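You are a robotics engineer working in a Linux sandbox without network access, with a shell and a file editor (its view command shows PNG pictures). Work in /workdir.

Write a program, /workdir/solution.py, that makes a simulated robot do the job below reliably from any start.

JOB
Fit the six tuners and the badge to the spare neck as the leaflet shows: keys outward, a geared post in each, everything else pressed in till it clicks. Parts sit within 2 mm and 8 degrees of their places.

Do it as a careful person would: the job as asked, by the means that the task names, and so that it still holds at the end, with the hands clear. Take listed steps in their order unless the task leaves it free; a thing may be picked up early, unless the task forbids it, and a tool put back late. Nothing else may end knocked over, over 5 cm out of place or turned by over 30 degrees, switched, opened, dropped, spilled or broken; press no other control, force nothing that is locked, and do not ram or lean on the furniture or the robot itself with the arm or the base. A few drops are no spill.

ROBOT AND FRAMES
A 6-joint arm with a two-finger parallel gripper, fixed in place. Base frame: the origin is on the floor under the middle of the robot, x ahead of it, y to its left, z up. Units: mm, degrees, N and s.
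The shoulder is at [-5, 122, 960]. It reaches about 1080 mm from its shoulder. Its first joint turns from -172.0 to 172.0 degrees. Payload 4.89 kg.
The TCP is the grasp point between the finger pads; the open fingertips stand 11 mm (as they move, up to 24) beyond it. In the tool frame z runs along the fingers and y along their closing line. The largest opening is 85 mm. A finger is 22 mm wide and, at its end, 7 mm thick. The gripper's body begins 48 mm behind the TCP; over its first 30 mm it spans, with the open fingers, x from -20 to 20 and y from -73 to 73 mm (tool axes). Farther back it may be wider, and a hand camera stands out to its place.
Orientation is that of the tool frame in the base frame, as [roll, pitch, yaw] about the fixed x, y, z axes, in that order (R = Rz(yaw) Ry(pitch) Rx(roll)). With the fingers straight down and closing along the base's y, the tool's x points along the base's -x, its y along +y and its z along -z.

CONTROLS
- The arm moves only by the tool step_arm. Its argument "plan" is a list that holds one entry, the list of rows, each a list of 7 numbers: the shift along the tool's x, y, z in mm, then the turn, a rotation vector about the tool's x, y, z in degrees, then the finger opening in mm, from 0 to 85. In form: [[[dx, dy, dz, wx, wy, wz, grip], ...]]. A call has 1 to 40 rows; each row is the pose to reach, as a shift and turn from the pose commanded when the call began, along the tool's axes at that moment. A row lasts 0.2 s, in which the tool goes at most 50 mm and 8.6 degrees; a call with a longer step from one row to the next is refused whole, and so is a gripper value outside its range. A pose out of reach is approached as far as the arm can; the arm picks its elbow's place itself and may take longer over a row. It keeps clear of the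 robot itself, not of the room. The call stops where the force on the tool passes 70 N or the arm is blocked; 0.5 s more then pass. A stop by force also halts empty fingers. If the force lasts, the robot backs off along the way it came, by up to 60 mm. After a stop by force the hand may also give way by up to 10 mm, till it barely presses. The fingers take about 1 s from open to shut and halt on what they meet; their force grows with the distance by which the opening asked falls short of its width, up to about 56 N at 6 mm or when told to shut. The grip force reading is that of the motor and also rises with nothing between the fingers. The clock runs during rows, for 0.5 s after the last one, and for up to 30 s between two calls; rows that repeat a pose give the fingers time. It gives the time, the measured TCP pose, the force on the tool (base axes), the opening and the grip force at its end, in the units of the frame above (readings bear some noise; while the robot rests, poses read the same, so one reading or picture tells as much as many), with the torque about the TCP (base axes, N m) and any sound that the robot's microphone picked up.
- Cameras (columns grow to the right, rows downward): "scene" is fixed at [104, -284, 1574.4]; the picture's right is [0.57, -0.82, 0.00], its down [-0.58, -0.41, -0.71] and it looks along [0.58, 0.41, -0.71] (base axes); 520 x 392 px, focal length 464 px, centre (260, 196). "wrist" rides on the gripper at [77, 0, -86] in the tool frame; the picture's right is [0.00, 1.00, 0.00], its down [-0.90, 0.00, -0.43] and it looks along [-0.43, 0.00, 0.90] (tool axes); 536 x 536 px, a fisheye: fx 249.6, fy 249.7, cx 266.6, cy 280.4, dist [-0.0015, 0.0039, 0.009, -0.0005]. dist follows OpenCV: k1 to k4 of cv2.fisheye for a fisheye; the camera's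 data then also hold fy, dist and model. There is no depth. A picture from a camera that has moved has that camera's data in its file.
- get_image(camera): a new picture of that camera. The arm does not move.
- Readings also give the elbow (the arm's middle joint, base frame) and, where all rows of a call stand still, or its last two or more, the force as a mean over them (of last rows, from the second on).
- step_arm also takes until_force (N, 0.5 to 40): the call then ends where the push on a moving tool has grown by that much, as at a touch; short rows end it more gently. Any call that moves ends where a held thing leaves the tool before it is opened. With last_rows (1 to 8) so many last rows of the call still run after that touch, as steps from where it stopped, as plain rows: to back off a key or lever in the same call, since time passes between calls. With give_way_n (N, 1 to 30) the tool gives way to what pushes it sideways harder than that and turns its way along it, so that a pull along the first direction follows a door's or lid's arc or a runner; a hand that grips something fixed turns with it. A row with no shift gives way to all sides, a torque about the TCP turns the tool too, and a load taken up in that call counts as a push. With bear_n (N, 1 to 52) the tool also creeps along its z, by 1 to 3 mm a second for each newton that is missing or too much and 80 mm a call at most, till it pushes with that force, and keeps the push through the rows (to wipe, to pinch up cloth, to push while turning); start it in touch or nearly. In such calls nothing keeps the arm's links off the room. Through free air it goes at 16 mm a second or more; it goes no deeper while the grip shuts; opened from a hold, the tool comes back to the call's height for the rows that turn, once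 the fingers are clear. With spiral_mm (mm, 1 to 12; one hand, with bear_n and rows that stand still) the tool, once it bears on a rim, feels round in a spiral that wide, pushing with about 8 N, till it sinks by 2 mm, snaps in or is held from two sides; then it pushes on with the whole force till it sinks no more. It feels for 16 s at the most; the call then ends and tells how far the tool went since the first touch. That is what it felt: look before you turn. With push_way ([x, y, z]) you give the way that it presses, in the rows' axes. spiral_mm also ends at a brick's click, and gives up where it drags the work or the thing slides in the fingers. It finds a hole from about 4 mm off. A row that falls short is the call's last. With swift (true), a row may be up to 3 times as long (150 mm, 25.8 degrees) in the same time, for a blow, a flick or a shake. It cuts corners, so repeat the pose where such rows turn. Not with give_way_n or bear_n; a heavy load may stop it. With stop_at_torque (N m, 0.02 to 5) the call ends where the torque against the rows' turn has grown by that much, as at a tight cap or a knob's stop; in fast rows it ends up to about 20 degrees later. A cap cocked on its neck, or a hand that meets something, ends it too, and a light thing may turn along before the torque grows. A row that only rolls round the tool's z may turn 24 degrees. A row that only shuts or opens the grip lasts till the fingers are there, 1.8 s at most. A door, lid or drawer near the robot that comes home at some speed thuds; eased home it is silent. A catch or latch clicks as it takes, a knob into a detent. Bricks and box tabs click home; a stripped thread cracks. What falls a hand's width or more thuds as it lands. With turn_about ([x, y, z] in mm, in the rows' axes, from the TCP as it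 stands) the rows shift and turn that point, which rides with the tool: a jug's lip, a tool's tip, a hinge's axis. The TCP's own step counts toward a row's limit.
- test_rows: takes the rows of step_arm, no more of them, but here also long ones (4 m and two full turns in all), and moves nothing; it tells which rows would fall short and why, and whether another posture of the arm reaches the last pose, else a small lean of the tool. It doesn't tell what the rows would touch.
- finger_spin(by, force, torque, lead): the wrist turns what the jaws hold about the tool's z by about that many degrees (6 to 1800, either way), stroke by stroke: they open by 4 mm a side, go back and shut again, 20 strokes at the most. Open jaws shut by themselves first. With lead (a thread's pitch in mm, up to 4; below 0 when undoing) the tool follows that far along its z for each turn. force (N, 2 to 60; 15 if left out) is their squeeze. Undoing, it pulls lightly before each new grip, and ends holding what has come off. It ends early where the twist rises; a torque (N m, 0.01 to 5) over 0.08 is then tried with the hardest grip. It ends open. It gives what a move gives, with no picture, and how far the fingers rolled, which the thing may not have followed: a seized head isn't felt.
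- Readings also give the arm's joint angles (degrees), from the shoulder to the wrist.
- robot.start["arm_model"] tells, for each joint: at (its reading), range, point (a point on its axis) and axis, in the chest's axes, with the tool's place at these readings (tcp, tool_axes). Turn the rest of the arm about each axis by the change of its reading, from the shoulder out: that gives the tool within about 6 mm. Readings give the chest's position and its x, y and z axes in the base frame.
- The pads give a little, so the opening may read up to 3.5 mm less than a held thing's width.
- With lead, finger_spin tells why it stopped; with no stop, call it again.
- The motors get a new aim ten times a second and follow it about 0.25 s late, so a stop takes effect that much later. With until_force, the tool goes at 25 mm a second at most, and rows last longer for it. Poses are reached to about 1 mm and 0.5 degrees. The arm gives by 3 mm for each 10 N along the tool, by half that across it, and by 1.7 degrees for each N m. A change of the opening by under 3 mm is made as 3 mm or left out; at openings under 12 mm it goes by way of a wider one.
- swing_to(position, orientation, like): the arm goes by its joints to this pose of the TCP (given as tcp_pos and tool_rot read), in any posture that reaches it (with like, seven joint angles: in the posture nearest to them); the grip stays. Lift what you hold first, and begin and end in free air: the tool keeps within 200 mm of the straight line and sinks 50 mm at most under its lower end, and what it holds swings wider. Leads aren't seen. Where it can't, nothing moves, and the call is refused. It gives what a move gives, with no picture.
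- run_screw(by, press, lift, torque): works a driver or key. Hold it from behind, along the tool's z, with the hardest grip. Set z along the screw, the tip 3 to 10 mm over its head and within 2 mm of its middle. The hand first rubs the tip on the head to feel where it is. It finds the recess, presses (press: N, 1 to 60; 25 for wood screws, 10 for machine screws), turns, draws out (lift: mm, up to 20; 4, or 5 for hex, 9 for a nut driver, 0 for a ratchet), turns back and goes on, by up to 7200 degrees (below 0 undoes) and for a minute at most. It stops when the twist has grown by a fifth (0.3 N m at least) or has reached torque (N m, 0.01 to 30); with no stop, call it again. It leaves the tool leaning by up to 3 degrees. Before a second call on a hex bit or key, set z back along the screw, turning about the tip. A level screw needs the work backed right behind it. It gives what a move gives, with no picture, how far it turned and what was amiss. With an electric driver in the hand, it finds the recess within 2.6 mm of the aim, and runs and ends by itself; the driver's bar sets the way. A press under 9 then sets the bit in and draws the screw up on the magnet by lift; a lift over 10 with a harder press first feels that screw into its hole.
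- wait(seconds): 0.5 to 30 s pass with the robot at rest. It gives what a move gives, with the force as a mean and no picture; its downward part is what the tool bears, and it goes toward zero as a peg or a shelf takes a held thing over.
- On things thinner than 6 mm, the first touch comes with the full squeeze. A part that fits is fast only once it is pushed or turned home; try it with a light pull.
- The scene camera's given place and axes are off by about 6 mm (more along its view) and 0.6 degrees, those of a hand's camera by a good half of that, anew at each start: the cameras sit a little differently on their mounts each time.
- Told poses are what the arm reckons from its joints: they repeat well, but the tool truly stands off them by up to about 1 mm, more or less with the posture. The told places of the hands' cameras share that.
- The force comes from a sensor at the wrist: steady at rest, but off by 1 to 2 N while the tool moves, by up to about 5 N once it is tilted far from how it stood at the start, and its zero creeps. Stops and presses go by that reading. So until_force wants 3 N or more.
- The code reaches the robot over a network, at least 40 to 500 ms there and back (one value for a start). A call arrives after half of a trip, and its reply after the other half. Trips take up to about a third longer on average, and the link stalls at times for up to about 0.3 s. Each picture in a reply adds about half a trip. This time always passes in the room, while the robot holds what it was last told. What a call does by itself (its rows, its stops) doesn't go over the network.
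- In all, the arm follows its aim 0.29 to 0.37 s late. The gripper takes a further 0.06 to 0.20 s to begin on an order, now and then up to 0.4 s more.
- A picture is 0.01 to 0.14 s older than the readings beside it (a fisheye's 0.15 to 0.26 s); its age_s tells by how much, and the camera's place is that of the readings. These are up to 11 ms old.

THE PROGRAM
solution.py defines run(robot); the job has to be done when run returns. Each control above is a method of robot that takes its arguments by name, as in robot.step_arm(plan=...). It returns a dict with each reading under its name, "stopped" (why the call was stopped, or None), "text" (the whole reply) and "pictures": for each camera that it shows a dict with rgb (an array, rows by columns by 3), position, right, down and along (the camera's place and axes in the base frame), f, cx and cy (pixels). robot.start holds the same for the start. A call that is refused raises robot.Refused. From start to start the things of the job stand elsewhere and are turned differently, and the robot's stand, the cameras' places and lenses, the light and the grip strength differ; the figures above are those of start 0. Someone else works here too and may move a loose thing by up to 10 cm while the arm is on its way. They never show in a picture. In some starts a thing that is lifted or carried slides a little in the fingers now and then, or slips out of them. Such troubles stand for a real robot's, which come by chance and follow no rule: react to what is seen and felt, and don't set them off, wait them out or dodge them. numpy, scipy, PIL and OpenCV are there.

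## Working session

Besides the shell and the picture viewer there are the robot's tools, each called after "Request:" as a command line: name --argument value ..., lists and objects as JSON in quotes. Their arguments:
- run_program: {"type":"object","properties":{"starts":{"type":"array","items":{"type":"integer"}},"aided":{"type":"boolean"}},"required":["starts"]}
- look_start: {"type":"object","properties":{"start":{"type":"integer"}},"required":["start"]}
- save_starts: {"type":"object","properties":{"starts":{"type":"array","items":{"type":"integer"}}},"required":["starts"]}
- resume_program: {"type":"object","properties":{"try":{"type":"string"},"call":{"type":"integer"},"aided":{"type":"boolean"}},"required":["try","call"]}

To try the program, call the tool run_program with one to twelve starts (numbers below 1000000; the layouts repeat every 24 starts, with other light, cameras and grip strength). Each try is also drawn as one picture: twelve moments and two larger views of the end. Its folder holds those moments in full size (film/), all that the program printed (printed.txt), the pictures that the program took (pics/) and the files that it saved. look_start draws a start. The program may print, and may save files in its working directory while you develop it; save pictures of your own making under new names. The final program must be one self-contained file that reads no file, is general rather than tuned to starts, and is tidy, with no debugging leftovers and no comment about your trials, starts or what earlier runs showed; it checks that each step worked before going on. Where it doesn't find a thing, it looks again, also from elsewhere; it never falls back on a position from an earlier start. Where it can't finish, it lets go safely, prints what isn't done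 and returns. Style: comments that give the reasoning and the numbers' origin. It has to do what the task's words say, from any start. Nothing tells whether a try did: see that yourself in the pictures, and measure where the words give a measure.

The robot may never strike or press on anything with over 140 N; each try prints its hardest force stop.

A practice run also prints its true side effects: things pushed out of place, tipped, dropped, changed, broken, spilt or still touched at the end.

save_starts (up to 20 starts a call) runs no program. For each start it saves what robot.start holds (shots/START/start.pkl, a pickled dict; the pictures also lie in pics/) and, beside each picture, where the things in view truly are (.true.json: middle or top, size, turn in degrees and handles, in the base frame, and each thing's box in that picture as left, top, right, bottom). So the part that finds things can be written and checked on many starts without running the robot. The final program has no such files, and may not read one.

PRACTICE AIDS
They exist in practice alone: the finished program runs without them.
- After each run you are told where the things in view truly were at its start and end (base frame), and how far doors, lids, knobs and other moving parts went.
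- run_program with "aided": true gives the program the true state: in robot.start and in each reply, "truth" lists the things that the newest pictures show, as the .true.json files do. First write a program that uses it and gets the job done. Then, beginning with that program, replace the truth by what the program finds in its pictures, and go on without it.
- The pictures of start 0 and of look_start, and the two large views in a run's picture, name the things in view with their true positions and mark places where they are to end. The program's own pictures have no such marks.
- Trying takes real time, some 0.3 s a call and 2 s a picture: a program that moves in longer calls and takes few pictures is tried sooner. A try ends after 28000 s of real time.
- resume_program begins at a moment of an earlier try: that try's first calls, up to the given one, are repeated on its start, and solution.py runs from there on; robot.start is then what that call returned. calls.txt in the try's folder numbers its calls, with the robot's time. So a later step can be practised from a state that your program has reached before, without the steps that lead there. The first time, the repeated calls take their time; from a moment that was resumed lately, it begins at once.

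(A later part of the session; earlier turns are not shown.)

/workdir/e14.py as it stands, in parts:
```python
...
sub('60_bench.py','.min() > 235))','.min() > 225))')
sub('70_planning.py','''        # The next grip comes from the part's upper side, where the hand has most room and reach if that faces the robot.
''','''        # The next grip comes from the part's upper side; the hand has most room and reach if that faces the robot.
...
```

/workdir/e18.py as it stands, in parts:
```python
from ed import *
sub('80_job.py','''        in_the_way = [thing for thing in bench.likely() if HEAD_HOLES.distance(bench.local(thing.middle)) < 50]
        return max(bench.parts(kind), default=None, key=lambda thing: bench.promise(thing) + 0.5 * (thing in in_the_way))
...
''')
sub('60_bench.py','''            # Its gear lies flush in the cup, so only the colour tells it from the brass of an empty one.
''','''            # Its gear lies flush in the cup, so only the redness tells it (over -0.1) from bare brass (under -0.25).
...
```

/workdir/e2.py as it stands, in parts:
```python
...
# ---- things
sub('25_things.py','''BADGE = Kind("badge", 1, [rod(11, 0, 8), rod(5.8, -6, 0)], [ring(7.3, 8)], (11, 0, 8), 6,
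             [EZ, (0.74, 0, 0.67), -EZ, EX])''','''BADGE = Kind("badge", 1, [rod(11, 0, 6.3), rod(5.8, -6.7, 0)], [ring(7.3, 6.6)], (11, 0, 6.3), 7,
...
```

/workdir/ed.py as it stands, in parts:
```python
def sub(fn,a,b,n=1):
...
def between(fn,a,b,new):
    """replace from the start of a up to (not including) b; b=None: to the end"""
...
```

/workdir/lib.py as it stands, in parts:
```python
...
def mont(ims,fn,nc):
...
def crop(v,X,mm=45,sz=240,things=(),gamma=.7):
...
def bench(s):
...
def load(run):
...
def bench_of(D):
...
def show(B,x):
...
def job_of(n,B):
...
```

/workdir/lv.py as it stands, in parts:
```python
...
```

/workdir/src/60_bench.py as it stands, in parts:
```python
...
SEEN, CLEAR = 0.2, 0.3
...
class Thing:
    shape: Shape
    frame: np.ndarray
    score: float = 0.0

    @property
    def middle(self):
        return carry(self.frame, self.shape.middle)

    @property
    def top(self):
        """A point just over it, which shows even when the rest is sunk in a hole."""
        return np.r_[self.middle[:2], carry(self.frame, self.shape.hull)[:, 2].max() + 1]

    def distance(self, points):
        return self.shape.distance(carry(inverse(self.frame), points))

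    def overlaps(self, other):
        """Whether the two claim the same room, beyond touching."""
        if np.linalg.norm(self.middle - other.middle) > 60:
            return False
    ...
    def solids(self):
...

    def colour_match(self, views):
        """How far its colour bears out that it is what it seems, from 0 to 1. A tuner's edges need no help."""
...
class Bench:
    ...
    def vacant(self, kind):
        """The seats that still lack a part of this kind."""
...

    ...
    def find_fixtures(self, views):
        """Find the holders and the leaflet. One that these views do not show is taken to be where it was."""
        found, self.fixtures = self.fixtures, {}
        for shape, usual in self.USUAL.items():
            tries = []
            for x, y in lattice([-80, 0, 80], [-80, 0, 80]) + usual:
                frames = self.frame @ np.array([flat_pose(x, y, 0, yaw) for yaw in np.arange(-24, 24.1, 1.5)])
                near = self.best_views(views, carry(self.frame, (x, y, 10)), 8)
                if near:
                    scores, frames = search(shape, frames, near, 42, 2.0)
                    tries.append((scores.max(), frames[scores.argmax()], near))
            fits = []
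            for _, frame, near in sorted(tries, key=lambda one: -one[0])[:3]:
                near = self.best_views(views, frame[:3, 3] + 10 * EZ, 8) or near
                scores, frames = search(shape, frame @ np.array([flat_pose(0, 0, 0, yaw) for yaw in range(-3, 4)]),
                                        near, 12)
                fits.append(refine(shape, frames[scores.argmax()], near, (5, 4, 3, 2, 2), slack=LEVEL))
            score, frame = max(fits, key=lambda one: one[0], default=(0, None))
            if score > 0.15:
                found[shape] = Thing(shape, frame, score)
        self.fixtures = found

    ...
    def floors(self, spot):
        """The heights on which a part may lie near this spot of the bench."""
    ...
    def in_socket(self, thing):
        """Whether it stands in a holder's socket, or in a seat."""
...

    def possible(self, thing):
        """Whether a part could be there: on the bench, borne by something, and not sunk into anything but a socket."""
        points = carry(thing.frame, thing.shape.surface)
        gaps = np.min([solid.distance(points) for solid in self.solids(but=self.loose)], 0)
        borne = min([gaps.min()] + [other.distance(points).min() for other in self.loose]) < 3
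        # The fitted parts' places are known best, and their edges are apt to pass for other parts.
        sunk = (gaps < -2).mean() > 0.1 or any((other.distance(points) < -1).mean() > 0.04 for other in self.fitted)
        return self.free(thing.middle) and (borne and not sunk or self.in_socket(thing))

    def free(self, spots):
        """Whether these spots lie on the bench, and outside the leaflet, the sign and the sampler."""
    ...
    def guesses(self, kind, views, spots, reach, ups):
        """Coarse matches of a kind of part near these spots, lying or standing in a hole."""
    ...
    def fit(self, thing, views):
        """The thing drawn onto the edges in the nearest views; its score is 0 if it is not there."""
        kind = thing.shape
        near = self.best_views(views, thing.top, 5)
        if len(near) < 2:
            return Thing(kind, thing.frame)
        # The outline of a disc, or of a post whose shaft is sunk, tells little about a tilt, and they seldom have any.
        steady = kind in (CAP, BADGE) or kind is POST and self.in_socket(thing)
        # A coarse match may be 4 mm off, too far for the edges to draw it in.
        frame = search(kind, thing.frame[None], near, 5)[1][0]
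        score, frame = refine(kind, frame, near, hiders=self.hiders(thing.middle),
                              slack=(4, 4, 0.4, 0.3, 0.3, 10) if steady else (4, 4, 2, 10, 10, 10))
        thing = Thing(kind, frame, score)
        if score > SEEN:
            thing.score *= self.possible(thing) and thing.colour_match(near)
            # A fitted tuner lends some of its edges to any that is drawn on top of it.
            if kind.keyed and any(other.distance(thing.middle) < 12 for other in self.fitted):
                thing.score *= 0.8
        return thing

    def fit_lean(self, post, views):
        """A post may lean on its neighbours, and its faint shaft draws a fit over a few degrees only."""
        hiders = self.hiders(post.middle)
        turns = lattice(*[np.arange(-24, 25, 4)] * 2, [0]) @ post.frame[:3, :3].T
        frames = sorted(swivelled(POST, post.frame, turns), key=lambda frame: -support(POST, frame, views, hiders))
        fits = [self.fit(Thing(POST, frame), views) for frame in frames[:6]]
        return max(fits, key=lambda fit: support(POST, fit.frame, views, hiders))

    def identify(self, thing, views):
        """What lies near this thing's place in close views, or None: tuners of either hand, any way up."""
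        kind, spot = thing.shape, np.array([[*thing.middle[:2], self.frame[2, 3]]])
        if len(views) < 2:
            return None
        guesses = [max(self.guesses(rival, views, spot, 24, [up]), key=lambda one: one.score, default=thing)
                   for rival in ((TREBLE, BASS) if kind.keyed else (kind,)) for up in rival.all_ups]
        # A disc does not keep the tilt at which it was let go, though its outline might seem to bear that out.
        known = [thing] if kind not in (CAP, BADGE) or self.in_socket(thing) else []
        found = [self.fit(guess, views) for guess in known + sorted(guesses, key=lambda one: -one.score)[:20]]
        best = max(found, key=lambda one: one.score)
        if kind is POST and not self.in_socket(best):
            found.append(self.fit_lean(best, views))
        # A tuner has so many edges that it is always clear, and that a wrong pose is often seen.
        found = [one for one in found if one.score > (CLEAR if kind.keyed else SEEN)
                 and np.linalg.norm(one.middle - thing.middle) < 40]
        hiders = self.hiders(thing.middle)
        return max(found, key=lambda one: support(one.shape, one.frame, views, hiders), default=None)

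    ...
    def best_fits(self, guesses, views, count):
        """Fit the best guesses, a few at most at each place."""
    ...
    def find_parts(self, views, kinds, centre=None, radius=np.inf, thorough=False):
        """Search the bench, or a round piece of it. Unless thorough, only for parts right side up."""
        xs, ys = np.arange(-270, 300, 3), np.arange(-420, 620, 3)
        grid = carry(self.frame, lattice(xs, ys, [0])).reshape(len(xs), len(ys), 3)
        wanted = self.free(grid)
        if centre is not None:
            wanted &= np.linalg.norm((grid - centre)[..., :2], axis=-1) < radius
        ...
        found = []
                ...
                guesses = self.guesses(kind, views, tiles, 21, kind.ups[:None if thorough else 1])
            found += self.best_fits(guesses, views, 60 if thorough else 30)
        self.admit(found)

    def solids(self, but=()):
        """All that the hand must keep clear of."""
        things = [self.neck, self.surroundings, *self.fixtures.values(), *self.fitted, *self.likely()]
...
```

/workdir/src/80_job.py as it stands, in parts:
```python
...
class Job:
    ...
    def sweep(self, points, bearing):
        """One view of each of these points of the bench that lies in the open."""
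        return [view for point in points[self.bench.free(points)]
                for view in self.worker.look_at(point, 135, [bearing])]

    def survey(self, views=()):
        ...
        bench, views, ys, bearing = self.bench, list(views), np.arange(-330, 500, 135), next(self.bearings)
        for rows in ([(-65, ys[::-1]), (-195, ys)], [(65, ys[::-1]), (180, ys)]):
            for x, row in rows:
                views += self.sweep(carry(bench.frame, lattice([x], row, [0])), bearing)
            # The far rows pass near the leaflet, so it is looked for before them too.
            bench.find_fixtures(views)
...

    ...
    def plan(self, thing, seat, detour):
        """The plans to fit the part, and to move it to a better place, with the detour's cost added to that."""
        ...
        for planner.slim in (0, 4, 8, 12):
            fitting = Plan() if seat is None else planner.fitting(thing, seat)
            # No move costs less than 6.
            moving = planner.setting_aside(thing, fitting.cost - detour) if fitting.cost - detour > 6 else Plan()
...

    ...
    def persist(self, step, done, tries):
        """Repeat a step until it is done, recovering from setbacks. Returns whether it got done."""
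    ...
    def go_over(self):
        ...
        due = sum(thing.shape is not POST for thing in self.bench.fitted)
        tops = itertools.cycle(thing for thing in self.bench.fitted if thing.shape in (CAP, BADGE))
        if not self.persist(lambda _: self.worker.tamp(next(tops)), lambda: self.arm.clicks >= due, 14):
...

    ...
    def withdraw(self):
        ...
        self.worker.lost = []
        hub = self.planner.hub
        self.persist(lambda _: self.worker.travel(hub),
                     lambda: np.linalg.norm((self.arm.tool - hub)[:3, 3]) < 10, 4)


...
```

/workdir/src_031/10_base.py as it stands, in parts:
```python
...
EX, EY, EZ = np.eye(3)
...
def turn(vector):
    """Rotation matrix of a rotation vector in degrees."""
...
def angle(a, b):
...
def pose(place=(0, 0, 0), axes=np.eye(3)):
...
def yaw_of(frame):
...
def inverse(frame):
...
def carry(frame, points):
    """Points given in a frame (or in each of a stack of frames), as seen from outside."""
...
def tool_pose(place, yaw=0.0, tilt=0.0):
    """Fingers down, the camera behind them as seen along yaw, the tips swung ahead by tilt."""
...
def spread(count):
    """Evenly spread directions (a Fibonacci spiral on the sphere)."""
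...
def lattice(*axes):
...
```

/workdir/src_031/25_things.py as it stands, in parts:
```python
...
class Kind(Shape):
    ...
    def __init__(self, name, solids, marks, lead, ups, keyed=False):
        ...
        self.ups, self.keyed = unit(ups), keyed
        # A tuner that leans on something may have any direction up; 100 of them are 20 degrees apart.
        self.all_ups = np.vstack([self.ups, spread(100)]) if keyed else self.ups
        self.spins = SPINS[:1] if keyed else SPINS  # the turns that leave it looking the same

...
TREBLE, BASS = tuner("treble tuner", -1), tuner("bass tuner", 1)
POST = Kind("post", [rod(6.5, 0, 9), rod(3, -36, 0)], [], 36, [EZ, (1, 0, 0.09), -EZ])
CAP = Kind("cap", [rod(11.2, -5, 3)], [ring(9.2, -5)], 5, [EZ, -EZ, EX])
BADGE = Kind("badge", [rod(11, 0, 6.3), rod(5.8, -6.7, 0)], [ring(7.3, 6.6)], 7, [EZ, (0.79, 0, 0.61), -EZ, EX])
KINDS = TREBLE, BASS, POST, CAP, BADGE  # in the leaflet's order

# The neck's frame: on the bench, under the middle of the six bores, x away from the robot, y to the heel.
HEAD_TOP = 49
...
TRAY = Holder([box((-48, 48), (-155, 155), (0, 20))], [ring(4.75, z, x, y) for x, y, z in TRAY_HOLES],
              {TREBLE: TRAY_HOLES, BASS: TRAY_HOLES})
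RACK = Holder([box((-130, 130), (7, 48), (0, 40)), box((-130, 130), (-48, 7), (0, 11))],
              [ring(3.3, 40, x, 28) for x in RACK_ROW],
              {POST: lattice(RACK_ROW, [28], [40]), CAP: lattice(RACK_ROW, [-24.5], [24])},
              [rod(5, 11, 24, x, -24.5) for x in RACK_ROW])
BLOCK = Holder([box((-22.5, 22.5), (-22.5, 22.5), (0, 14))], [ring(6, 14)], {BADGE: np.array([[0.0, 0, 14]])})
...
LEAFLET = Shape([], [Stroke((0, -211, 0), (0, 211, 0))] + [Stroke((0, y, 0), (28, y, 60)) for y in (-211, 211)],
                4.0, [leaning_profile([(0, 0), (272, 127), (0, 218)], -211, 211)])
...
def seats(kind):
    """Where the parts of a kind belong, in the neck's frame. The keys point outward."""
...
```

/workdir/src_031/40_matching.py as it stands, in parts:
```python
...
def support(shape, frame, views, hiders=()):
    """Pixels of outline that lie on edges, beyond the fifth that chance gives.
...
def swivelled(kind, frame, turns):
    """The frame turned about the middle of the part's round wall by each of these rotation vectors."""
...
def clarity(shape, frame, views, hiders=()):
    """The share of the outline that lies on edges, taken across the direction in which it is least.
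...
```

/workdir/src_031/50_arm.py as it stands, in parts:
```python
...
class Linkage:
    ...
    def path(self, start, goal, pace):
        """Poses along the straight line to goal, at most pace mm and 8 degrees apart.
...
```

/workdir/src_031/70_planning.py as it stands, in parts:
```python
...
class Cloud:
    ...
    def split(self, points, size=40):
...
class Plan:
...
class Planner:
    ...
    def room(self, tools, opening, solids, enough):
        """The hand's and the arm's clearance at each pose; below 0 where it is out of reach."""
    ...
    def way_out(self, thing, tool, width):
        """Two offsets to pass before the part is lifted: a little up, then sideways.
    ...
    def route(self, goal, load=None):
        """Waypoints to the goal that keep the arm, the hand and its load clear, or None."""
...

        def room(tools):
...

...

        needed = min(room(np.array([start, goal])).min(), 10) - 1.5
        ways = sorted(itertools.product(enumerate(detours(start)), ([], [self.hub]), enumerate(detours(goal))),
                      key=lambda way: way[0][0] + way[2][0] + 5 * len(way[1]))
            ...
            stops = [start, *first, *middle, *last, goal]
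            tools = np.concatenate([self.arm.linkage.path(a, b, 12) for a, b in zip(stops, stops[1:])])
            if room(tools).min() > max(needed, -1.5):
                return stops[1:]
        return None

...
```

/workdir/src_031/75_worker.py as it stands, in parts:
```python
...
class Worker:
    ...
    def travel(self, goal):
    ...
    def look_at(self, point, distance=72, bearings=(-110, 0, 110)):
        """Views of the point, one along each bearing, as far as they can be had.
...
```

```bash
cd /workdir; export OMP_NUM_THREADS=1 OPENBLAS_NUM_THREADS=1; cat > t_r.py <<'E'
from lib import *
import os
seen=set()
for run in sorted(os.listdir('runs'))[::-1]:
    if not os.path.exists(f'runs/{run}/dev.pkl') or int(run[:3])<20: continue
    try: D=load(run); F=D['neck']; T=bench_of(D).fixtures
    except Exception as e: continue
    L=T.get(LEAFLET); n=int(run.split('start')[1].split('_')[0])
    if L is None: print(run,None); continue
    f=inverse(F)@L.frame
    if (n%24,round(f[1,3]/20)) in seen: continue
    seen.add((n%24,round(f[1,3]/20)))
    print(run,n%24,f[:2,3],round(yaw_of(f)),[(inverse(F)@T[k].frame)[:2,3] for k in (TRAY,RACK,BLOCK) if k in T])
E
timeout 570 python t_r.py
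```

```text
031_start218 2 [164.7  98.5] -8 [array([-176. ,  179.3]), array([ -79.7, -216.4]), array([-155. ,  -60.1])]
031_start217 1 [159.5  63.2] -9 [array([-154.9,  199.9]), array([ -51.2, -225. ]), array([-154.9,  -60.1])]
031_start216 0 [170.6  78.8] 1 [array([-155.5,  199.6]), array([ -54.8, -202.6]), array([-155. ,  -60.4])]
031_start215 23 [165.5  72.3] -9 [array([-154.3,  200.4]), array([ -65.5, -214.3]), array([-155.2,  -60.3])]
031_start214 22 [120.8  53. ] -6 [array([-145.9,  210.3]), array([ -79.2, -207.5]), array([-154.8,  -60.1])]
031_start213 21 [185.2  59.5] -2 [array([-154.2,  200.5]), array([ -69.4, -199.5]), array([-155.1,  -59.7])]
031_start212 20 [121.8  91.9] 1 [array([-154.5,  200.4]), array([ -48.3, -219.6]), array([-155.,  -60.])]
031_start210 18 [175.  114.4] 2 [array([-155.2,  200.2]), array([ -55.2, -202.6]), array([-155. ,  -60.1])]
031_start207 15 [193.1  72.1] -3 [array([-170.5,  198.1]), array([ -59.4, -210.2]), array([-155.1,  -60.3])]
031_start206 14 [203.3 106.9] -1 [array([-150.7,  209.2]), array([ -41.7, -191.1]), array([-154.9,  -60.1])]
031_start204 12 [168.3  21.7] 15 [array([-155. ,  200.3]), array([ -57.6, -188.5]), array([-154.8,  -60.1])]
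031_start203 11 [123.  61.] 4 [array([-153.8,  200.2]), array([ -51.1, -215.5]), array([-154.9,  -60.1])]
030_start211 19 [143.8  80.6] 3 [array([-155.4,  199.8]), array([ -55.1, -202.4]), array([-155.1,  -60.3])]
030_start209 17 [175.2   7.2] -1 [array([-187.4,  200.5]), array([ -65.9, -204.9]), array([-154.8,  -60. ])]
030_start208 16 [196.6 112.1] -4 [array([-153.8,  201.1]), array([ -50.9, -186.2]), array([-155. ,  -59.9])]
030_start205 13 [173.6  85.3] 1 [array([-155.1,  172.9]), array([ -81.6, -174.5]), array([-155.1,  -60.3])]
030_start202 10 [170.   78.3] 12 [array([-154.4,  200.5]), array([ -47.8, -215.3]), array([-154.8,  -59.7])]
030_start201 9 [163.8  39.7] 18 [array([-184.5,  152.8]), array([ -50.9, -173. ]), array([-155.4,  -60.1])]
030_start200 8 [142.9   1.9] -5 [array([-156. ,  199.8]), array([ -53.9, -202.8]), array([-154.5,  -60.3])]
029_start99 3 [144.8  49.2] -4 [array([-154.9,  200.4]), array([ -36.1, -219.7]), array([-155.2,  -60. ])]
029_start174 6 [135.3 119.4] -6 [array([-154.,  200.]), array([-100.4, -206.2]), array([-155.2,  -60.1])]
029_start149 5 [180.9  47.5] 8 [array([-151.9,  175.4]), array([ -54.8, -202.3]), array([-154.7,  -60.2])]
028_start172 4 [135.7  60.5] -3 [array([-160.7,  201.6]), array([ -90.2, -198.9]), array([-154.9,  -60.3])]
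```

```bash
cd /workdir; export OMP_NUM_THREADS=1 OPENBLAS_NUM_THREADS=1; cat > e19.py <<'E'
from ed import *
# fixtures
sub('60_bench.py','''            if score > 0.15:
                found[shape]''','''            # True ones reach 0.45 or more; the neck's long edge passes for the leaflet's foot with 0.2.
            if score > CLEAR:
                found[shape]''')
sub('80_job.py','''        for rows in ([(-65, ys[::-1]), (-195, ys)], [(65, ys[::-1]), (180, ys)]):''','''        for rows in ([(-65, ys[::-1]), (-195, ys), (65, ys[::-1])], [(180, ys)]):''')
sub('80_job.py','''            # The far rows pass near the leaflet, so it is looked for before them too.''','''            # The last row passes near the leaflet, so that is looked for before it too.''')
sub('80_job.py','''        """One view of each of these points of the bench that lies in the open."""
        return [view for point in points[self.bench.free(points)]
                for view in self.worker.look_at(point, 135, [bearing])]''','''        """One view of each of these points of the bench that lies in the open, or of the holder that stands there."""
        return [view for point in points[self.bench.free(points)]
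                for view in self.worker.look_at(point + EZ * self.bench.floors(point)[-1], 135, [bearing])]''')
# leaving a tight spot
sub('70_planning.py','''        needed = min(room(np.array([start, goal])).min(), 10) - 1.5
''','''        needed = max(room(np.array([start, goal])).min(), 0) - 1.5
''')
sub('70_planning.py','''            tools = np.concatenate([self.arm.linkage.path(a, b, 12) for a, b in zip(stops, stops[1:])])
            if room(tools).min() > max(needed, -1.5):
''','''            least = room(np.concatenate([[start]] + [self.arm.linkage.path(a, b, 12) for a, b in zip(stops, stops[1:])]))
            # A hand that turns out to be too near something may leave by any way that takes it no nearer.
            if (least > np.minimum(needed, np.maximum.accumulate(least) - 1.5)).all() and least[-1] > needed:
''')
# rest pose
sub('80_job.py','''        hub = self.planner.hub
        self.persist(lambda _: self.worker.travel(hub),
                     lambda: np.linalg.norm((self.arm.tool - hub)[:3, 3]) < 10, 4)''','''        rest = self.bench.frame @ tool_pose((-40, 0, 190))
        self.persist(lambda _: self.worker.travel(rest),
                     lambda: np.linalg.norm((self.arm.tool - rest)[:3, 3]) < 10, 4)''')
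# leaning discs
sub('25_things.py','''        # A tuner that leans on something may have any direction up; 100 of them are 20 degrees apart.
        self.all_ups = np.vstack([self.ups, spread(100)]) if keyed else self.ups
''','''        # A part that leans on something may have any direction up. These are about 20 degrees apart.
        self.leaning = spread(100) if keyed else turn(EY * np.array([[22], [44], [66], [114], [136], [158]])) @ EZ
        self.all_ups = np.vstack([self.ups, self.leaning])
''')
sub('25_things.py','''KINDS = TREBLE, BASS, POST, CAP, BADGE  # in the leaflet's order
''','''KINDS = TREBLE, BASS, POST, CAP, BADGE  # in the leaflet's order
DISCS = CAP, BADGE
''')
sub('60_bench.py','''    def distance(self, points):
        return self.shape.distance(carry(inverse(self.frame), points))
''','''    @property
    def askew(self):
        """Whether it is a disc that is tilted as it would not lie by itself."""
        return self.shape in DISCS and abs(angle(self.frame[:3, 2], EZ) - angle(self.shape.ups, EZ)).min() > 5

    def distance(self, points):
        return self.shape.distance(carry(inverse(self.frame), points))
''')
sub('60_bench.py','''        # The fitted parts' places are known best''','''        if thing.askew:
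            borne = gaps[points[:, 2] > points[:, 2].min() + 5].min() < 2  # it needs a prop, well above its foot
        # The fitted parts' places are known best''')
sub('60_bench.py','''        steady = kind in (CAP, BADGE) or kind is POST and self.in_socket(thing)
''','''        steady = not thing.askew if kind in DISCS else kind is POST and self.in_socket(thing)
''')
sub('60_bench.py','''            thing.score *= self.possible(thing) and thing.colour_match(near)
''','''            thing.score *= self.possible(thing) and thing.colour_match(near)
            # A disc that was drawn nearly level is better told by a level fit.
            thing.score *= steady or thing.askew or kind not in DISCS
''')
between('60_bench.py','    def fit_lean(','    def identify(','''    def fit_lean(self, thing, views):
        """A round part may lean on its neighbours, and its few edges draw a fit over a few degrees only."""
        kind, hiders = thing.shape, self.hiders(thing.middle)
        turns = lattice(*[np.arange(-24, 25, 4)] * 2, [0]) @ thing.frame[:3, :3].T
        frames = sorted(swivelled(kind, thing.frame, turns), key=lambda frame: -support(kind, frame, views, hiders))
        fits = [self.fit(Thing(kind, frame), views) for frame in frames[:6] if kind is POST or Thing(kind, frame).askew]
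        return [fit for fit in fits if fit.score > SEEN]

''')
sub('60_bench.py','''        known = [thing] if kind not in (CAP, BADGE) or self.in_socket(thing) else []
''','''        known = [thing] if kind not in DISCS or self.in_socket(thing) else []
''')
sub('60_bench.py','''        if kind is POST and not self.in_socket(best):
            found.append(self.fit_lean(best, views))
''','''        if kind is POST and not self.in_socket(best) or best.askew:
            found += self.fit_lean(best, views)
''')
sub('60_bench.py','''            found += self.best_fits(guesses, views, 60 if thorough else 30)
''','''            found += self.best_fits(guesses, views, 60 if thorough else 30)
            if thorough and kind in DISCS:
                gaps = np.min([solid.distance(tiles + 12 * EZ) for solid in self.solids(but=self.loose)[1:]], 0)
                found += self.best_fits(self.guesses(kind, views, tiles[gaps < 35], 21, kind.leaning), views, 30)
''')
sub('80_job.py','''            fitting = Plan() if seat is None else planner.fitting(thing, seat)
''','''            # A leaning disc's tilt is not known well enough to fit it; laid down, it falls flat.
            fitting = Plan() if seat is None or thing.askew else planner.fitting(thing, seat)
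''')
sub('80_job.py','thing.shape in (CAP, BADGE))','thing.shape in DISCS)')
E
python e19.py; awk 'length>120{print FILENAME": "FNR}' src/*.py
cat > t_r.py <<'E'
from lib import *
D=load('031_start217'); F=D['neck']; V=D['V']; B=bench_of(D)
def setup(ncap):
    B.fitted=[Thing(k,F@s) for k in (TREBLE,BASS,POST) for s in seats(k)]+[Thing(CAP,F@s) for s in seats(CAP)[:ncap]]; B.loose=[]
setup(5)
for idx,p in (((163,164,165),(-11,-63,54)),((167,168,169),(-11,-63,54)),((185,186,187),(0,-1,60))):
    t=Thing(CAP,F@pose(p),.4); B.loose=[t]; t0=time.time()
    r=B.identify(t,[V[i] for i in idx]); print(idx,r and show(B,r),r and (inverse(F)@r.frame)[:3,2]*100,round(time.time()-t0,1))
    if r:
        J=job_of(217,B); B.loose=[r]; t0=time.time(); f,m=J.plan(r,B.vacant(CAP)[0],10); print(f.cost,m.cost,m.width,m.on_wall,angle(m.pick[:3,2],-EZ),show(B,Thing(CAP,m.target)),time.time()-t0)
        if m.width: print(J.planner.way_out(r,m.pick,m.width))
for a,b in ((179,185),(176,185),(409,429),(432,452),(455,469),(229,247)):
    setup(5); t0=time.time()
    if b-a<10: B.find_parts(V[a:b],[CAP],carry(F,[-22,44,60]),130,thorough=True)
    else: B.find_parts(V[a:b],[CAP],thorough=True)
    print(a,b,[show(B,t) for t in B.loose],round(time.time()-t0),flush=True)
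E
timeout 570 python t_r.py
```

```text
src/70_planning.py: 449
(163, 164, 165) <cap [-11.2 -62.6  56.8] tilt 26 key -132 s0.75> [ 39.4 -20.4  89.6] 5.2
inf 33.93033926391993 20 False 0.0 <cap [-149.9  431.6    7.7] tilt 20 key 137 s0.00> 86.81445550918579
(array([ 0.,  0., 25.]), array([ 0.,  0., 25.]))
(167, 168, 169) <cap [-11.1 -62.7  57.1] tilt 27 key -125 s0.69> [ 40.2 -19.6  89.4] 7.5
inf 34.333773166981814 20 False 0.0 <cap [-150.7  430.1    7. ] tilt 17 key 144 s0.00> 79.57004261016846
(array([ 0.,  0., 25.]), array([ 0.,  0., 25.]))
(185, 186, 187) <cap [-3.4 -1.1 60. ] tilt 121 key 82 s0.55> [-84.4  12.3 -52.2] 4.9
inf 40.28968262021944 24 False 59.999999999999986 <cap [-149.4  432.3   11.5] tilt 56 key 146 s0.00> 21.658684968948364
(array([ 0.,  0., 25.]), array([ 0.,  0., 25.]))
179 185 ['<cap [-3.7 -1.2 60.2] tilt 62 key -97 s0.66>'] 19
176 185 ['<cap [-3.6 -1.2 60.2] tilt 61 key -98 s0.71>'] 14
409 429 ['<cap [-3.3 -0.8 60.1] tilt 60 key -97 s0.69>'] 39
432 452 ['<cap [-3.5 -0.9 60.4] tilt 60 key -98 s0.70>'] 52
455 469 ['<cap [-1.4 -1.4 61.2] tilt 90 key -87 s0.33>'] 46
229 247 ['<cap [-3.5 -0.9 60.5] tilt 60 key -98 s0.70>'] 35
```

```bash
cd /workdir; export OMP_NUM_THREADS=1 OPENBLAS_NUM_THREADS=1; cat > t_r.py <<'E'
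from lib import *
D=load('031_start217'); F=D['neck']; V=D['V']; B=bench_of(D)
B.fitted=[Thing(k,F@s) for k in (TREBLE,BASS,POST) for s in seats(k)]+[Thing(CAP,F@s) for s in seats(CAP)[:5]]; B.loose=[]
ims=[]
for idx,p in (((163,164,165),(-11,-63,54)),((185,186,187),(0,-1,60)),((173,174,175),(0,-1,60))):
    t=Thing(CAP,F@pose(p),.4); B.loose=[t]; W=[V[i] for i in idx]
    r=B.identify(t,W); h=B.hiders(r.middle)
    fl=B.fit(Thing(CAP,swivelled(CAP,r.frame,180*r.frame[:3,0])),W)
    for x in (r,fl):
        print(idx,show(B,x),[round(support(CAP,x.frame,[w],h)) for w in W],[round(clarity(CAP,x.frame,[w],h),2) for w in W])
        ims+=[crop(w,x.middle,18,220,[x]) for w in W]
mont(ims,'v/a.png',6)
E
timeout 570 python t_r.py
```

```text
(163, 164, 165) <cap [-11.2 -62.6  56.8] tilt 26 key -132 s0.75> [79, 85, 71] [np.float64(0.7), np.float64(0.77), np.float64(0.58)]
(163, 164, 165) <cap [-11.1 -62.7  57. ] tilt 156 key 48 s0.53> [92, 73, 62] [np.float64(0.55), np.float64(0.5), np.float64(0.42)]
(185, 186, 187) <cap [-3.4 -1.1 60. ] tilt 121 key 82 s0.55> [59, 72, 84] [np.float64(0.47), np.float64(0.43), np.float64(0.56)]
(185, 186, 187) <cap [-3.5 -1.1 60. ] tilt 60 key -98 s0.69> [61, 51, 85] [np.float64(0.59), np.float64(0.45), np.float64(0.75)]
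(173, 174, 175) <cap [-3.2 -1.1 60.4] tilt 120 key 82 s0.59> [64, 56, 89] [np.float64(0.52), np.float64(0.32), np.float64(0.54)]
(173, 174, 175) <cap [-3.4 -1.1 60.2] tilt 61 key -98 s0.71> [54, 57, 89] [np.float64(0.6), np.float64(0.3), np.float64(0.71)]
```

View /workdir/v/a.png

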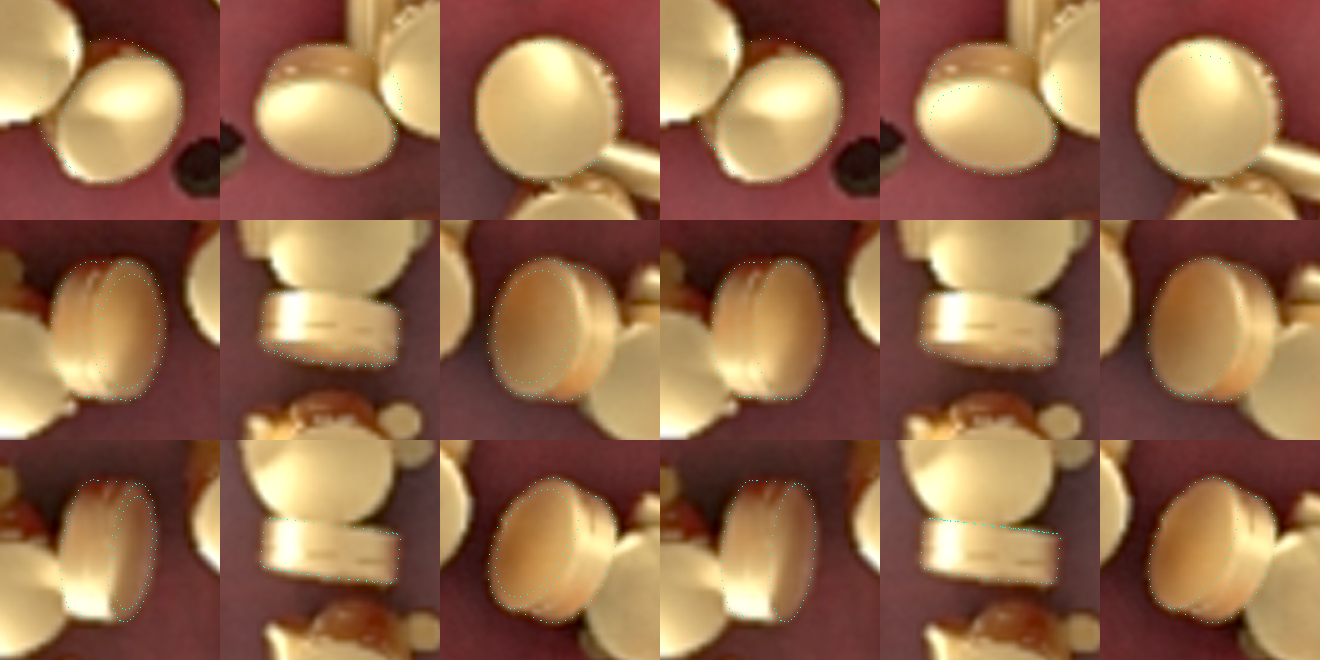

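```bash
cd /workdir; export OMP_NUM_THREADS=1 OPENBLAS_NUM_THREADS=1; cat > e20.py <<'E'
from ed import *
sub('25_things.py','''        self.leaning = spread(100) if keyed else turn(EY * np.array([[22], [44], [66], [114], [136], [158]])) @ EZ
''','''        # Without a stem, its outline is the same either way up.
        tilts = np.array([22, 44, 66, 114, 136, 158][:3 * len(solids)])
        self.leaning = spread(100) if keyed else turn(EY * tilts[:, None]) @ EZ
''')
sub('70_planning.py','''            least = room(np.concatenate([[start]] + [self.arm.linkage.path(a, b, 12) for a, b in zip(stops, stops[1:])]))
''','''            legs = [self.arm.linkage.path(a, b, 12) for a, b in zip(stops, stops[1:])]
            least = room(np.concatenate([[start], *legs]))
''')
E
python e20.py
cat > t_r.py <<'E'
from lib import *
D=load('031_start217'); F=D['neck']; V=D['V']; B=bench_of(D)
def setup(ncap):
    B.fitted=[Thing(k,F@s) for k in (TREBLE,BASS,POST) for s in seats(k)]+[Thing(CAP,F@s) for s in seats(CAP)[:ncap]]; B.loose=[]
setup(5)
for idx,p in (((185,186,187),(0,-1,60)),((163,164,165),(-11,-63,54))):
    t=Thing(CAP,F@pose(p),.4); B.loose=[t]; t0=time.time()
    r=B.identify(t,[V[i] for i in idx]); print(idx,r and show(B,r),r and (inverse(F)@r.frame)[:3,2]*100,round(time.time()-t0,1))
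    if r:
        J=job_of(217,B); B.loose=[r]; t0=time.time(); f,m=J.plan(r,B.vacant(CAP)[0],10); print(f.cost,m.cost,m.width,m.on_wall,angle(m.pick[:3,2],-EZ),show(B,Thing(CAP,m.target)),time.time()-t0)
        print('pick in cap frame',inverse(r.frame)@m.pick*np.array([100,100,100,1]))
        if m.width: print(J.planner.way_out(r,m.pick,m.width))
        g=J.planner.fitting(r,B.vacant(CAP)[0]); print('fit',g.cost)
J.arm.aim=D['pics'][-1][1]; J.arm.reading=dict(J.arm.reading,grip_width=85)
print([carry(inverse(F),s[:3,3]) for s in J.planner.route(F@tool_pose((-40,0,190)))])
E
timeout 570 python t_r.py; cat t_q.py; cat t_e.py | head -30
```

```text
(185, 186, 187) <cap [-3.5 -1.1 60. ] tilt 60 key -97 s0.69> [ 85.9 -11.3  49.9] 4.3
inf 35.78619258200331 24 False 0.0 <cap [-145.   436.8   11.2] tilt 50 key 173 s0.00> 41.13746500015259
pick in cap frame [[ 49.5   6.4 -86.6  15.8]
 [ 13.  -99.2   0.1  -0.1]
 [-85.9 -11.3 -49.9   8.1]
 [  0.    0.    0.    1. ]]
(array([ 0.,  0., 25.]), array([ 0.,  0., 25.]))
fit 44.092184950311044
(163, 164, 165) <cap [-11.2 -62.6  56.8] tilt 26 key -132 s0.75> [ 39.4 -20.4  89.6] 2.8
inf 33.93033926391993 20 False 0.0 <cap [-149.9  431.6    7.7] tilt 20 key 137 s0.00> 65.71704387664795
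pick in cap frame [[-87.3 -23.8 -42.6  17.3]
 [-20.5  97.1 -12.3   4.7]
 [ 44.3  -2.  -89.6  19.4]
 [  0.    0.    0.    1. ]]
(array([ 0.,  0., 25.]), array([ 0.,  0., 25.]))
fit 38.34741948367518
[array([-40.,   0., 190.])]
from t_o import *
# the survey on a recording: python t_q.py c p runs...
c,p=float(sys.argv[1]),float(sys.argv[2])
if c>=0: setc(c,p)
for r in sys.argv[3:]:
    D=load(r); B=Bench(D['neck']); V=D['V'][:D['n']]; t0=time.time()
    B.find_fixtures(V); fx=dict((list(B.USUAL)[k],f) for k,f in D['fixtures'])
    print(r,'fix',*['%.2f/%.1f'%(t.score,np.linalg.norm((t.frame-fx[k])[:3,3])) for k,t in B.fixtures.items()])
    B.find_parts(V,KINDS); lack=[k for k in KINDS if B.lacks(k)]; B.find_parts(V,lack,thorough=True)
    T=[Thing(KINDS[k],f) for k,f in D['parts']]
    for kind in KINDS:
        tr=[];gh=[]
        for t in B.parts(kind):
            d=min(np.linalg.norm(t.middle-u.middle) for u in T if u.shape is kind)
            (tr if d<6 else gh).append(t)
        print('  ',kind.name[:6],'true',*['%.2f'%t.score for t in tr],'MISSING'*(len(tr)<len(seats(kind))),'| ghosts',*[show(B,t).replace(kind.name,'') for t in gh])
    print('  lack',[k.name for k in lack],'%.0f s'%(time.time()-t0),flush=True)
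from lib import *
r=sys.argv[1]; D=load(r); F=D['neck']; idx=[int(x) for x in sys.argv[2].split(',')]; X=np.array([float(x) for x in sys.argv[3].split(',')])
mm=float(sys.argv[4]) if len(sys.argv)>4 else 40
ims=[]
for i in idx:
    v=D['V'][i]; ims.append(label(crop(v,carry(F,X),mm,300),i))
    for t in D['pics'][i][3] or []:
        c=carry(inverse(F),t['centre'])
        if np.linalg.norm(c-X)<mm: print(i,t['name'],c,t.get('tilt'),t.get('yaw_deg',t.get('turn')))
mont(ims,'v/a.png',min(len(ims),4))
```

```bash
cd /workdir; export OMP_NUM_THREADS=1 OPENBLAS_NUM_THREADS=1; cat > t_reg.py <<'E'
from lib import *
for run in sys.argv[1:]:
    D=load(run); F=D['neck']; V=D['V']; B=bench_of(D); out=[]; t0=time.time(); n=0
    for idx,k,a,b in D['last']:
        kind=KINDS[k]
        if kind.keyed: continue
        n+=1
        B.fitted=[Thing(q,F@s) for q in KINDS[:k] for s in seats(q)]
        t=Thing(kind,a,.4); B.loose=[t]; W=[V[i] for i in range(idx-3,idx)]
        r=B.identify(t,W)
        if r is None or np.linalg.norm(r.middle-t.middle)>1.2 or angle(r.frame[:3,2],a[:3,2])>3:
            tr=[(carry(inverse(F),x['centre']),x['tilt']) for x in D['pics'][idx-1][3] or [] if np.linalg.norm(x['centre']-t.middle)<12]
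            print('  ',idx,show(B,t),'->',r and show(B,r),tr,flush=True)
        V.c.clear()
    print(run,n,round(time.time()-t0),flush=True)
E
(timeout 570 python t_reg.py 031_start212 031_start204 031_start207 031_start210 029_start174 029_start99 030_start200 > /tmp/a.txt 2>&1 &) ; timeout 570 python t_reg.py 031_start217 031_start203 031_start206 031_start213 029_start136 029_start134 030_start208 > /tmp/b.txt 2>&1; sleep 5; cat /tmp/a.txt /tmp/b.txt
```

```text
031_start212 16 27
031_start204 13 25
031_start207 18 23
031_start210 15 28
029_start174 13 25
   97 <post [ 94.7 -19.5  22. ] tilt 4 key 90 s0.40> -> <post [ 96.4 -19.5  22. ] tilt 1 key 90 s0.45> [(array([ 96. , -19.3,  21.8]), 0)]
   147 <badge [-136.1  439.7    7.8] tilt 22 key -104 s0.40> -> <badge [-137.5  440.2    5.9] tilt 0 key 90 s0.61> []
   153 <badge [-145.   439.4    7.9] tilt 14 key -99 s0.40> -> <badge [-146.1  439.5    6.4] tilt 0 key 90 s0.54> []
029_start99 18 32
   35 <post [-55.3 -53.   22.5] tilt 3 key 135 s0.40> -> None [(array([-57.6, -52. ,  20.7]), 0)]
   166 <cap [-10.9 -62.4  53.4] tilt 0 key 90 s0.40> -> <cap [-11.2 -62.6  56.8] tilt 26 key -119 s0.71> [(array([-10.9, -63.2,  57.4]), 25)]
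   170 <cap [-10.9 -62.4  53.7] tilt 0 key 90 s0.40> -> <cap [-11.1 -62.6  57.1] tilt 26 key -137 s0.65> [(array([-10.9, -63.2,  57.4]), 25)]
   194 <cap [-140.1 -259.    15.1] tilt 0 key 90 s0.40> -> None []
   208 <cap [-140.  -258.8   15.1] tilt 0 key 90 s0.40> -> None []
   219 <cap [-139.3 -260.1   15. ] tilt 0 key 90 s0.40> -> <cap [-116.7 -251.7   17.2] tilt 27 key 64 s0.23> []
031_start217 18 38
031_start203 13 23
031_start206 13 15
031_start213 13 20
029_start136 14 25
029_start134 13 22
   149 <cap [ -74.6 -208.7   22.1] tilt 0 key 90 s0.40> -> <cap [ -74.5 -208.8   22.1] tilt 9 key 37 s0.61> [(array([ -75. , -208.3,   22.2]), 0)]
030_start208 14 20
```

```bash
cd /workdir; python lv.py 031_start212 0 400 'inspect|bring|take|let_go|found|search|seated|tamp|drag|heard|left the' | cut -c1-200 | sed -n 1,110p
```

```text
2 found <tr [-136.7 321.8 22.4] tilt 3 key -0 s0.57> <tr [-60.4 171.8 11.8] tilt 46 key 97 s0.51> <tr [-137.2 171.7 22.2] tilt 3 key -0 s0.50>
3 found <ba [-112.7 405.7 11.9] tilt 46 key 102 s0.62> <ba [-244. 34.8 10.1] tilt 21 key -97 s0.60> <ba [-233.3 -198.4 10.] tilt 22 key 165 s0.56>
4 found <po [-200.1 14.7 23.2] tilt 0 key 90 s0.65> <po [-180.3 -140.4 23.1] tilt 0 key 90 s0.57> <po [25.5 -138.2 22.7] tilt 1 key 90 s0.56> <po [63.2 -25.7 22.1] tilt 1 key 90 s0.52> <po [134.2 -209
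5 found <ca [59.5 -242. 23.] tilt 0 key 90 s0.64> <ca [16.8 -242.8 22.8] tilt 0 key 90 s0.63> <ca [-26.4 -243.5 22.8] tilt 0 key 90 s0.56> <ca [-112.6 -245.2 23.1] tilt 0 key 90 s0.55> <ca [-69.6 -244
6 found <ba [-84.8 -85.9 5.8] tilt 0 key 90 s0.56>
8 <inspect <post [62.9 -25.9 23.1] tilt 1 key 90 s0.48>
9 take <plan 5.4 w13 tilt 1> -> <post [-156.4 -193.7 33.] tilt 0 key 15 s0.00>
12 <let_go <post [-155.9 -193.6 33.1] tilt 0 key 15 s0.48>
14 <inspect <treble [-136.8 321.8 21.7] tilt 2 key 0 s0.66>
15 take <plan 6.3 w18 tilt 2> -> <treble [38.9 -47.5 51.5] tilt 0 key 0 s0.00>
17 send#99 t266.2 {uf: 20} @[-153.9 332.2 71.4] off [-0.1 0. -48.] tilt 2 F [0.0, 0.8, -0.7] w 0.0 the held thing left the tool; the commanded p
18 !bring ('the treble is not in the fingers as it should be')
19 <let_go <treble [-137.5 322.2 41.9] tilt 2 key 0 s0.66>
20 >search_for <treble [-137.5 322.2 41.9] tilt 2 key 0 s0.66>
22 found <tr [-137. 171.3 21.9] tilt 2 key -0 s0.61> <tr [-60.4 171.8 11.8] tilt 46 key 97 s0.51> <tr [-136.4 322.4 22.2] tilt 2 key 3 s0.60> {'thorough': True}
23 <inspect <treble [-137.5 171.7 21.6] tilt 2 key 0 s0.60>
24 take <plan 6.2 w18 tilt 2> -> <treble [38.9 -47.5 51.5] tilt 0 key 0 s0.00>
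32 <let_go <treble [38.8 -47.5 49.8] tilt 1 key -2 s0.60>
33 seated [55] True
34 >tamp <treble [38.9 -47.5 51.5] tilt 0 key 0 s0.30>
36 send#148 t440.6 {bear: 52} @[22.1 -43.7 87.4] off [0. 0.6 -1.3] tilt 1 F [-11.85, 0.47, 39.56] w 0.0 ['heard: snap']
38 <inspect <treble [-60.2 171.9 11.8] tilt 48 key 96 s0.53>
39 take <plan 23.7 w18 tilt 16> -> <treble [-161.9 527.7 11.8] tilt 22 key 180 s0.00>
41 <let_go <treble [-162.5 527.2 11.5] tilt 22 key 180 s0.53>
42 <inspect <treble [-162.4 526.8 9.8] tilt 21 key 178 s0.60>
43 take <plan 9.4 w18 tilt 6> -> <treble [38.9 -3.4 51.5] tilt 0 key 0 s0.00>
48 <let_go <treble [39.3 -3.5 52.4] tilt 0 key -0 s0.60>
49 seated [65] True
50 >tamp <treble [38.9 -3.4 51.5] tilt 0 key 0 s0.30>
52 send#198 t613.5 {bear: 52} @[22. 0.2 87.4] off [-0.1 -0.1 -1.6] tilt 0 F [-12.31, -1.12, 39.75] w 0.0 ['heard: snap']
54 <inspect <treble [-136.4 322.8 21.7] tilt 2 key 2 s0.62>
55 take <plan 8.6 w18 tilt 2> -> <treble [38.9 40.7 51.5] tilt 0 key 0 s0.00>
61 <let_go <treble [39.4 39.8 51.2] tilt 1 key -0 s0.62>
62 seated [71] True
63 >tamp <treble [38.9 40.7 51.5] tilt 0 key 0 s0.30>
65 send#228 t714.9 {bear: 52} @[21.9 44. 87.5] off [-0.2 0.3 -1.4] tilt 0 F [-11.78, -1.62, 39.32] w 0.0 ['heard: snap']
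67 <inspect <bass [-112.3 405.6 11.4] tilt 47 key 102 s0.64>
68 take <plan 10.0 w18 tilt 47> -> <bass [-38.9 -47.4 51.5] tilt 0 key 180 s0.00>
70 send#244 t769.7 {uf: 20} @[-119.8 383.1 82.6] off [0. -0.2 -32.] tilt 47 F [-1.2, 1.8, -2.2] w 0.0 the held thing left the tool; the commanded p
71 !bring ('the bass is not in the fingers as it should be')
72 <let_go <bass [-110.7 406.5 57.9] tilt 47 key 101 s0.64>
73 >search_for <bass [-110.7 406.5 57.9] tilt 47 key 101 s0.64>
75 found <ba [-244. 34.8 10.1] tilt 21 key -97 s0.60> <ba [-81.6 431.3 11.2] tilt 170 key 149 s0.56> <ba [-233.3 -198.4 10.] tilt 22 key 165 s0.56> {'thorough': True}
76 <inspect <bass [-244.2 34.8 9.5] tilt 21 key -97 s0.65>
77 take <plan 6.7 w18 tilt 21> -> <bass [-38.9 -47.4 51.5] tilt 0 key 180 s0.00>
82 send#278 t902.9 {bear: 30} @[-21.7 -36.3 77.8] off [0.1 0.2 -2.4] tilt 1 F [-6.02, -0.04, 21.63] w 18.0 ['heard: snap']
83 <let_go <bass [-39. -46.9 50.] tilt 1 key 179 s0.65>
85 <inspect <bass [-81.6 431.2 10.8] tilt 169 key 148 s0.57>
86 take <plan 43.8 w10 tilt 55> -> <bass [-111.6 437.2 28.7] tilt 72 key -70 s0.00>
89 <let_go <bass [-111.7 436.7 29.1] tilt 73 key -71 s0.57>
90 <inspect <bass [-108.9 449.6 11.1] tilt 170 key -11 s0.54>
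91 take <plan 45.3 w10 tilt 40> -> <bass [-125.3 -164.3 27.8] tilt 76 key -131 s0.00>
95 <let_go <bass [-125.2 -163.7 66.9] tilt 76 key -131 s0.54>
96 <inspect <bass [-233.3 -198.3 9.4] tilt 21 key 165 s0.66>
97 take <plan 6.6 w18 tilt 21> -> <bass [-38.9 -3.3 51.5] tilt 0 key 180 s0.00>
102 send#340 t1133.0 {bear: 30} @[-21.2 8.2 78.4] off [-0.1 -0.1 -1.5] tilt 1 F [-7.08, 0.57, 21.44] w 17.6 ['heard: snap']
103 send#341 t1135.5 {} @[-21.2 8.2 78.4] off [0. 0. 0.] tilt 1 F [-1.16, 0.89, 0.05] w 27.6 ['heard: pop']
104 <let_go <bass [-38.8 -2.9 50.6] tilt 1 key 180 s0.66>
105 seated [100] False
106 seated [101, 102, 103] False
107 !bring ('the bass is not in its seat')
108 >search_for <bass [-38.8 -2.9 50.6] tilt 1 key 180 s0.66>
109 seated [104, 105, 106] False
111 found <ba [-125.2 -163.7 66.9] tilt 76 key -131 s0.54> <ba [-41.3 1.8 54.3] tilt 8 key 159 s0.40> <ba [-148.9 -69.2 28.5] tilt 86 key -89 s0.22> {'thorough': True}
112 <inspect <bass [-40.7 2. 52.2] tilt 15 key 159 s0.70>
113 take <plan 6.7 w18 tilt 15> -> <bass [-38.9 -3.3 51.5] tilt 0 key 180 s0.00>
118 send#393 t1323.3 {bear: 30} @[-21. 7.2 78.4] off [0.2 0.3 -2.1] tilt 1 F [-6.85, 0.99, 21.79] w 17.6 ['heard: snap']
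119 <let_go <bass [-38.6 -3.2 50.2] tilt 1 key 180 s0.70>
121 !inspect ('there is no bass where one was expected')
122 >search_for <bass [-125.2 -163.7 66.9] tilt 76 key -131 s0.54>
124 found <ba [-93.7 -145.8 10.9] tilt 169 key -131 s0.56> <ba [-148.9 -69.2 28.5] tilt 86 key -89 s0.22> <ba [-259.9 -168. 21.8] tilt 87 key 100 s0.21> {'thorough': True}
125 <inspect <bass [-93.8 -145.7 10.3] tilt 170 key -131 s0.54>
126 take <plan 42.6 w10 tilt 40> -> <bass [-128. -164.3 28.8] tilt 76 key -148 s0.00>
130 <let_go <bass [-128. -163.8 68.1] tilt 76 key -148 s0.54>
131 !inspect ('there is no bass where one was expected')
132 >search_for <bass [-128. -163.8 68.1] tilt 76 key -148 s0.54>
134 found <ba [-71.5 -148.9 10.5] tilt 168 key -174 s0.57> <ba [-148.9 -69.2 28.5] tilt 86 key -89 s0.22> <ba [-259.9 -168. 21.8] tilt 87 key 100 s0.21> {'thorough': True}
135 <inspect <bass [-71.4 -149. 10.8] tilt 170 key -174 s0.59>
136 take <plan 67.8 w10 tilt 28> -> <bass [-158.4 467.6 28.9] tilt 110 key 138 s0.00>
139 <let_go <bass [-158.1 467.8 28.9] tilt 110 key 138 s0.59>
140 !inspect ('there is no bass where one was expected')
141 >search_for <bass [-158.1 467.8 28.9] tilt 110 key 138 s0.59>
143 found <ba [-140.5 502.9 11.1] tilt 170 key 84 s0.56> <ba [-148.9 -69.2 28.5] tilt 86 key -89 s0.22> <ba [-259.9 -168. 21.8] tilt 87 key 100 s0.21> {'thorough': True}
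144 seated [158, 159, 160] False
145 <inspect <bass [-140.3 502.9 10.4] tilt 170 key 84 s0.58>
146 take <plan 52.5 w10 tilt 51> -> <bass [-121.5 420.9 29.7] tilt 82 key -105 s0.00>
149 <let_go <bass [-121.4 421.4 30.2] tilt 82 key -105 s0.58>
150 <inspect <bass [-130.2 442.3 7.9] tilt 15 key -40 s0.31>
151 take <plan 7.5 w18 tilt 15> -> <bass [-38.9 40.8 51.5] tilt 0 key 180 s0.00>
153 !bring ('the bass is not in the fingers as it should be')
154 <let_go <bass [-130.3 442.6 7.9] tilt 15 key -37 s0.31>
155 >search_for <bass [-130.3 442.6 7.9] tilt 15 key -37 s0.31>
157 found <ba [-119.3 454.3 11.3] tilt 170 key -38 s0.57> <ba [-148.9 -69.2 28.5] tilt 86 key -89 s0.22> <ba [-259.9 -168. 21.8] tilt 87 key 100 s0.21> {'thorough': True}
158 <inspect <bass [-119.4 454.2 11.] tilt 170 key -38 s0.62>
159 take <plan 67.2 w10 tilt 50> -> <bass [-163.5 466.2 29.] tilt 102 key -179 s0.00>
162 <let_go <bass [-163.7 466.3 29.1] tilt 102 key -178 s0.62>
163 <inspect <bass [-136. 454.4 11.3] tilt 48 key -49 s0.49>
164 take <plan 18.3 w18 tilt 22> -> <bass [-38.9 40.8 51.5] tilt 0 key 180 s0.00>
169 <let_go <bass [-38.2 41. 52.2] tilt 1 key -180 s0.49>
170 seated [185] True
171 >tamp <bass [-38.9 40.8 51.5] tilt 0 key 180 s0.30>
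172 send#606 t2128.3 {bear: 52} @[-21.7 44.1 87.2] off [-0.1 0. -1.7] tilt 0 F [-11.27, -1.07, 40.93] w 0.0 ['heard: snap']
174 <inspect <post [-200.3 15. 22.9] tilt 1 key 90 s0.64>
175 take <plan 6.5 w13 tilt 1> -> <post [22.1 -44.1 51.7] tilt 0 key 90 s0.00>
180 <let_go <post [21.9 -44. 47.2] tilt 1 key 91 s0.64>
181 seated [191] True
183 <inspect <post [-180.1 -140.7 22.6] tilt 0 key 90 s0.53>
184 take <plan 6.5 w13 tilt 0> -> <post [22.1 0. 51.7] tilt 0 key 105 s0.00>
187 <let_go <post [21.7 -0.3 52.1] tilt 0 key 105 s0.53>
188 seated [197] True
```

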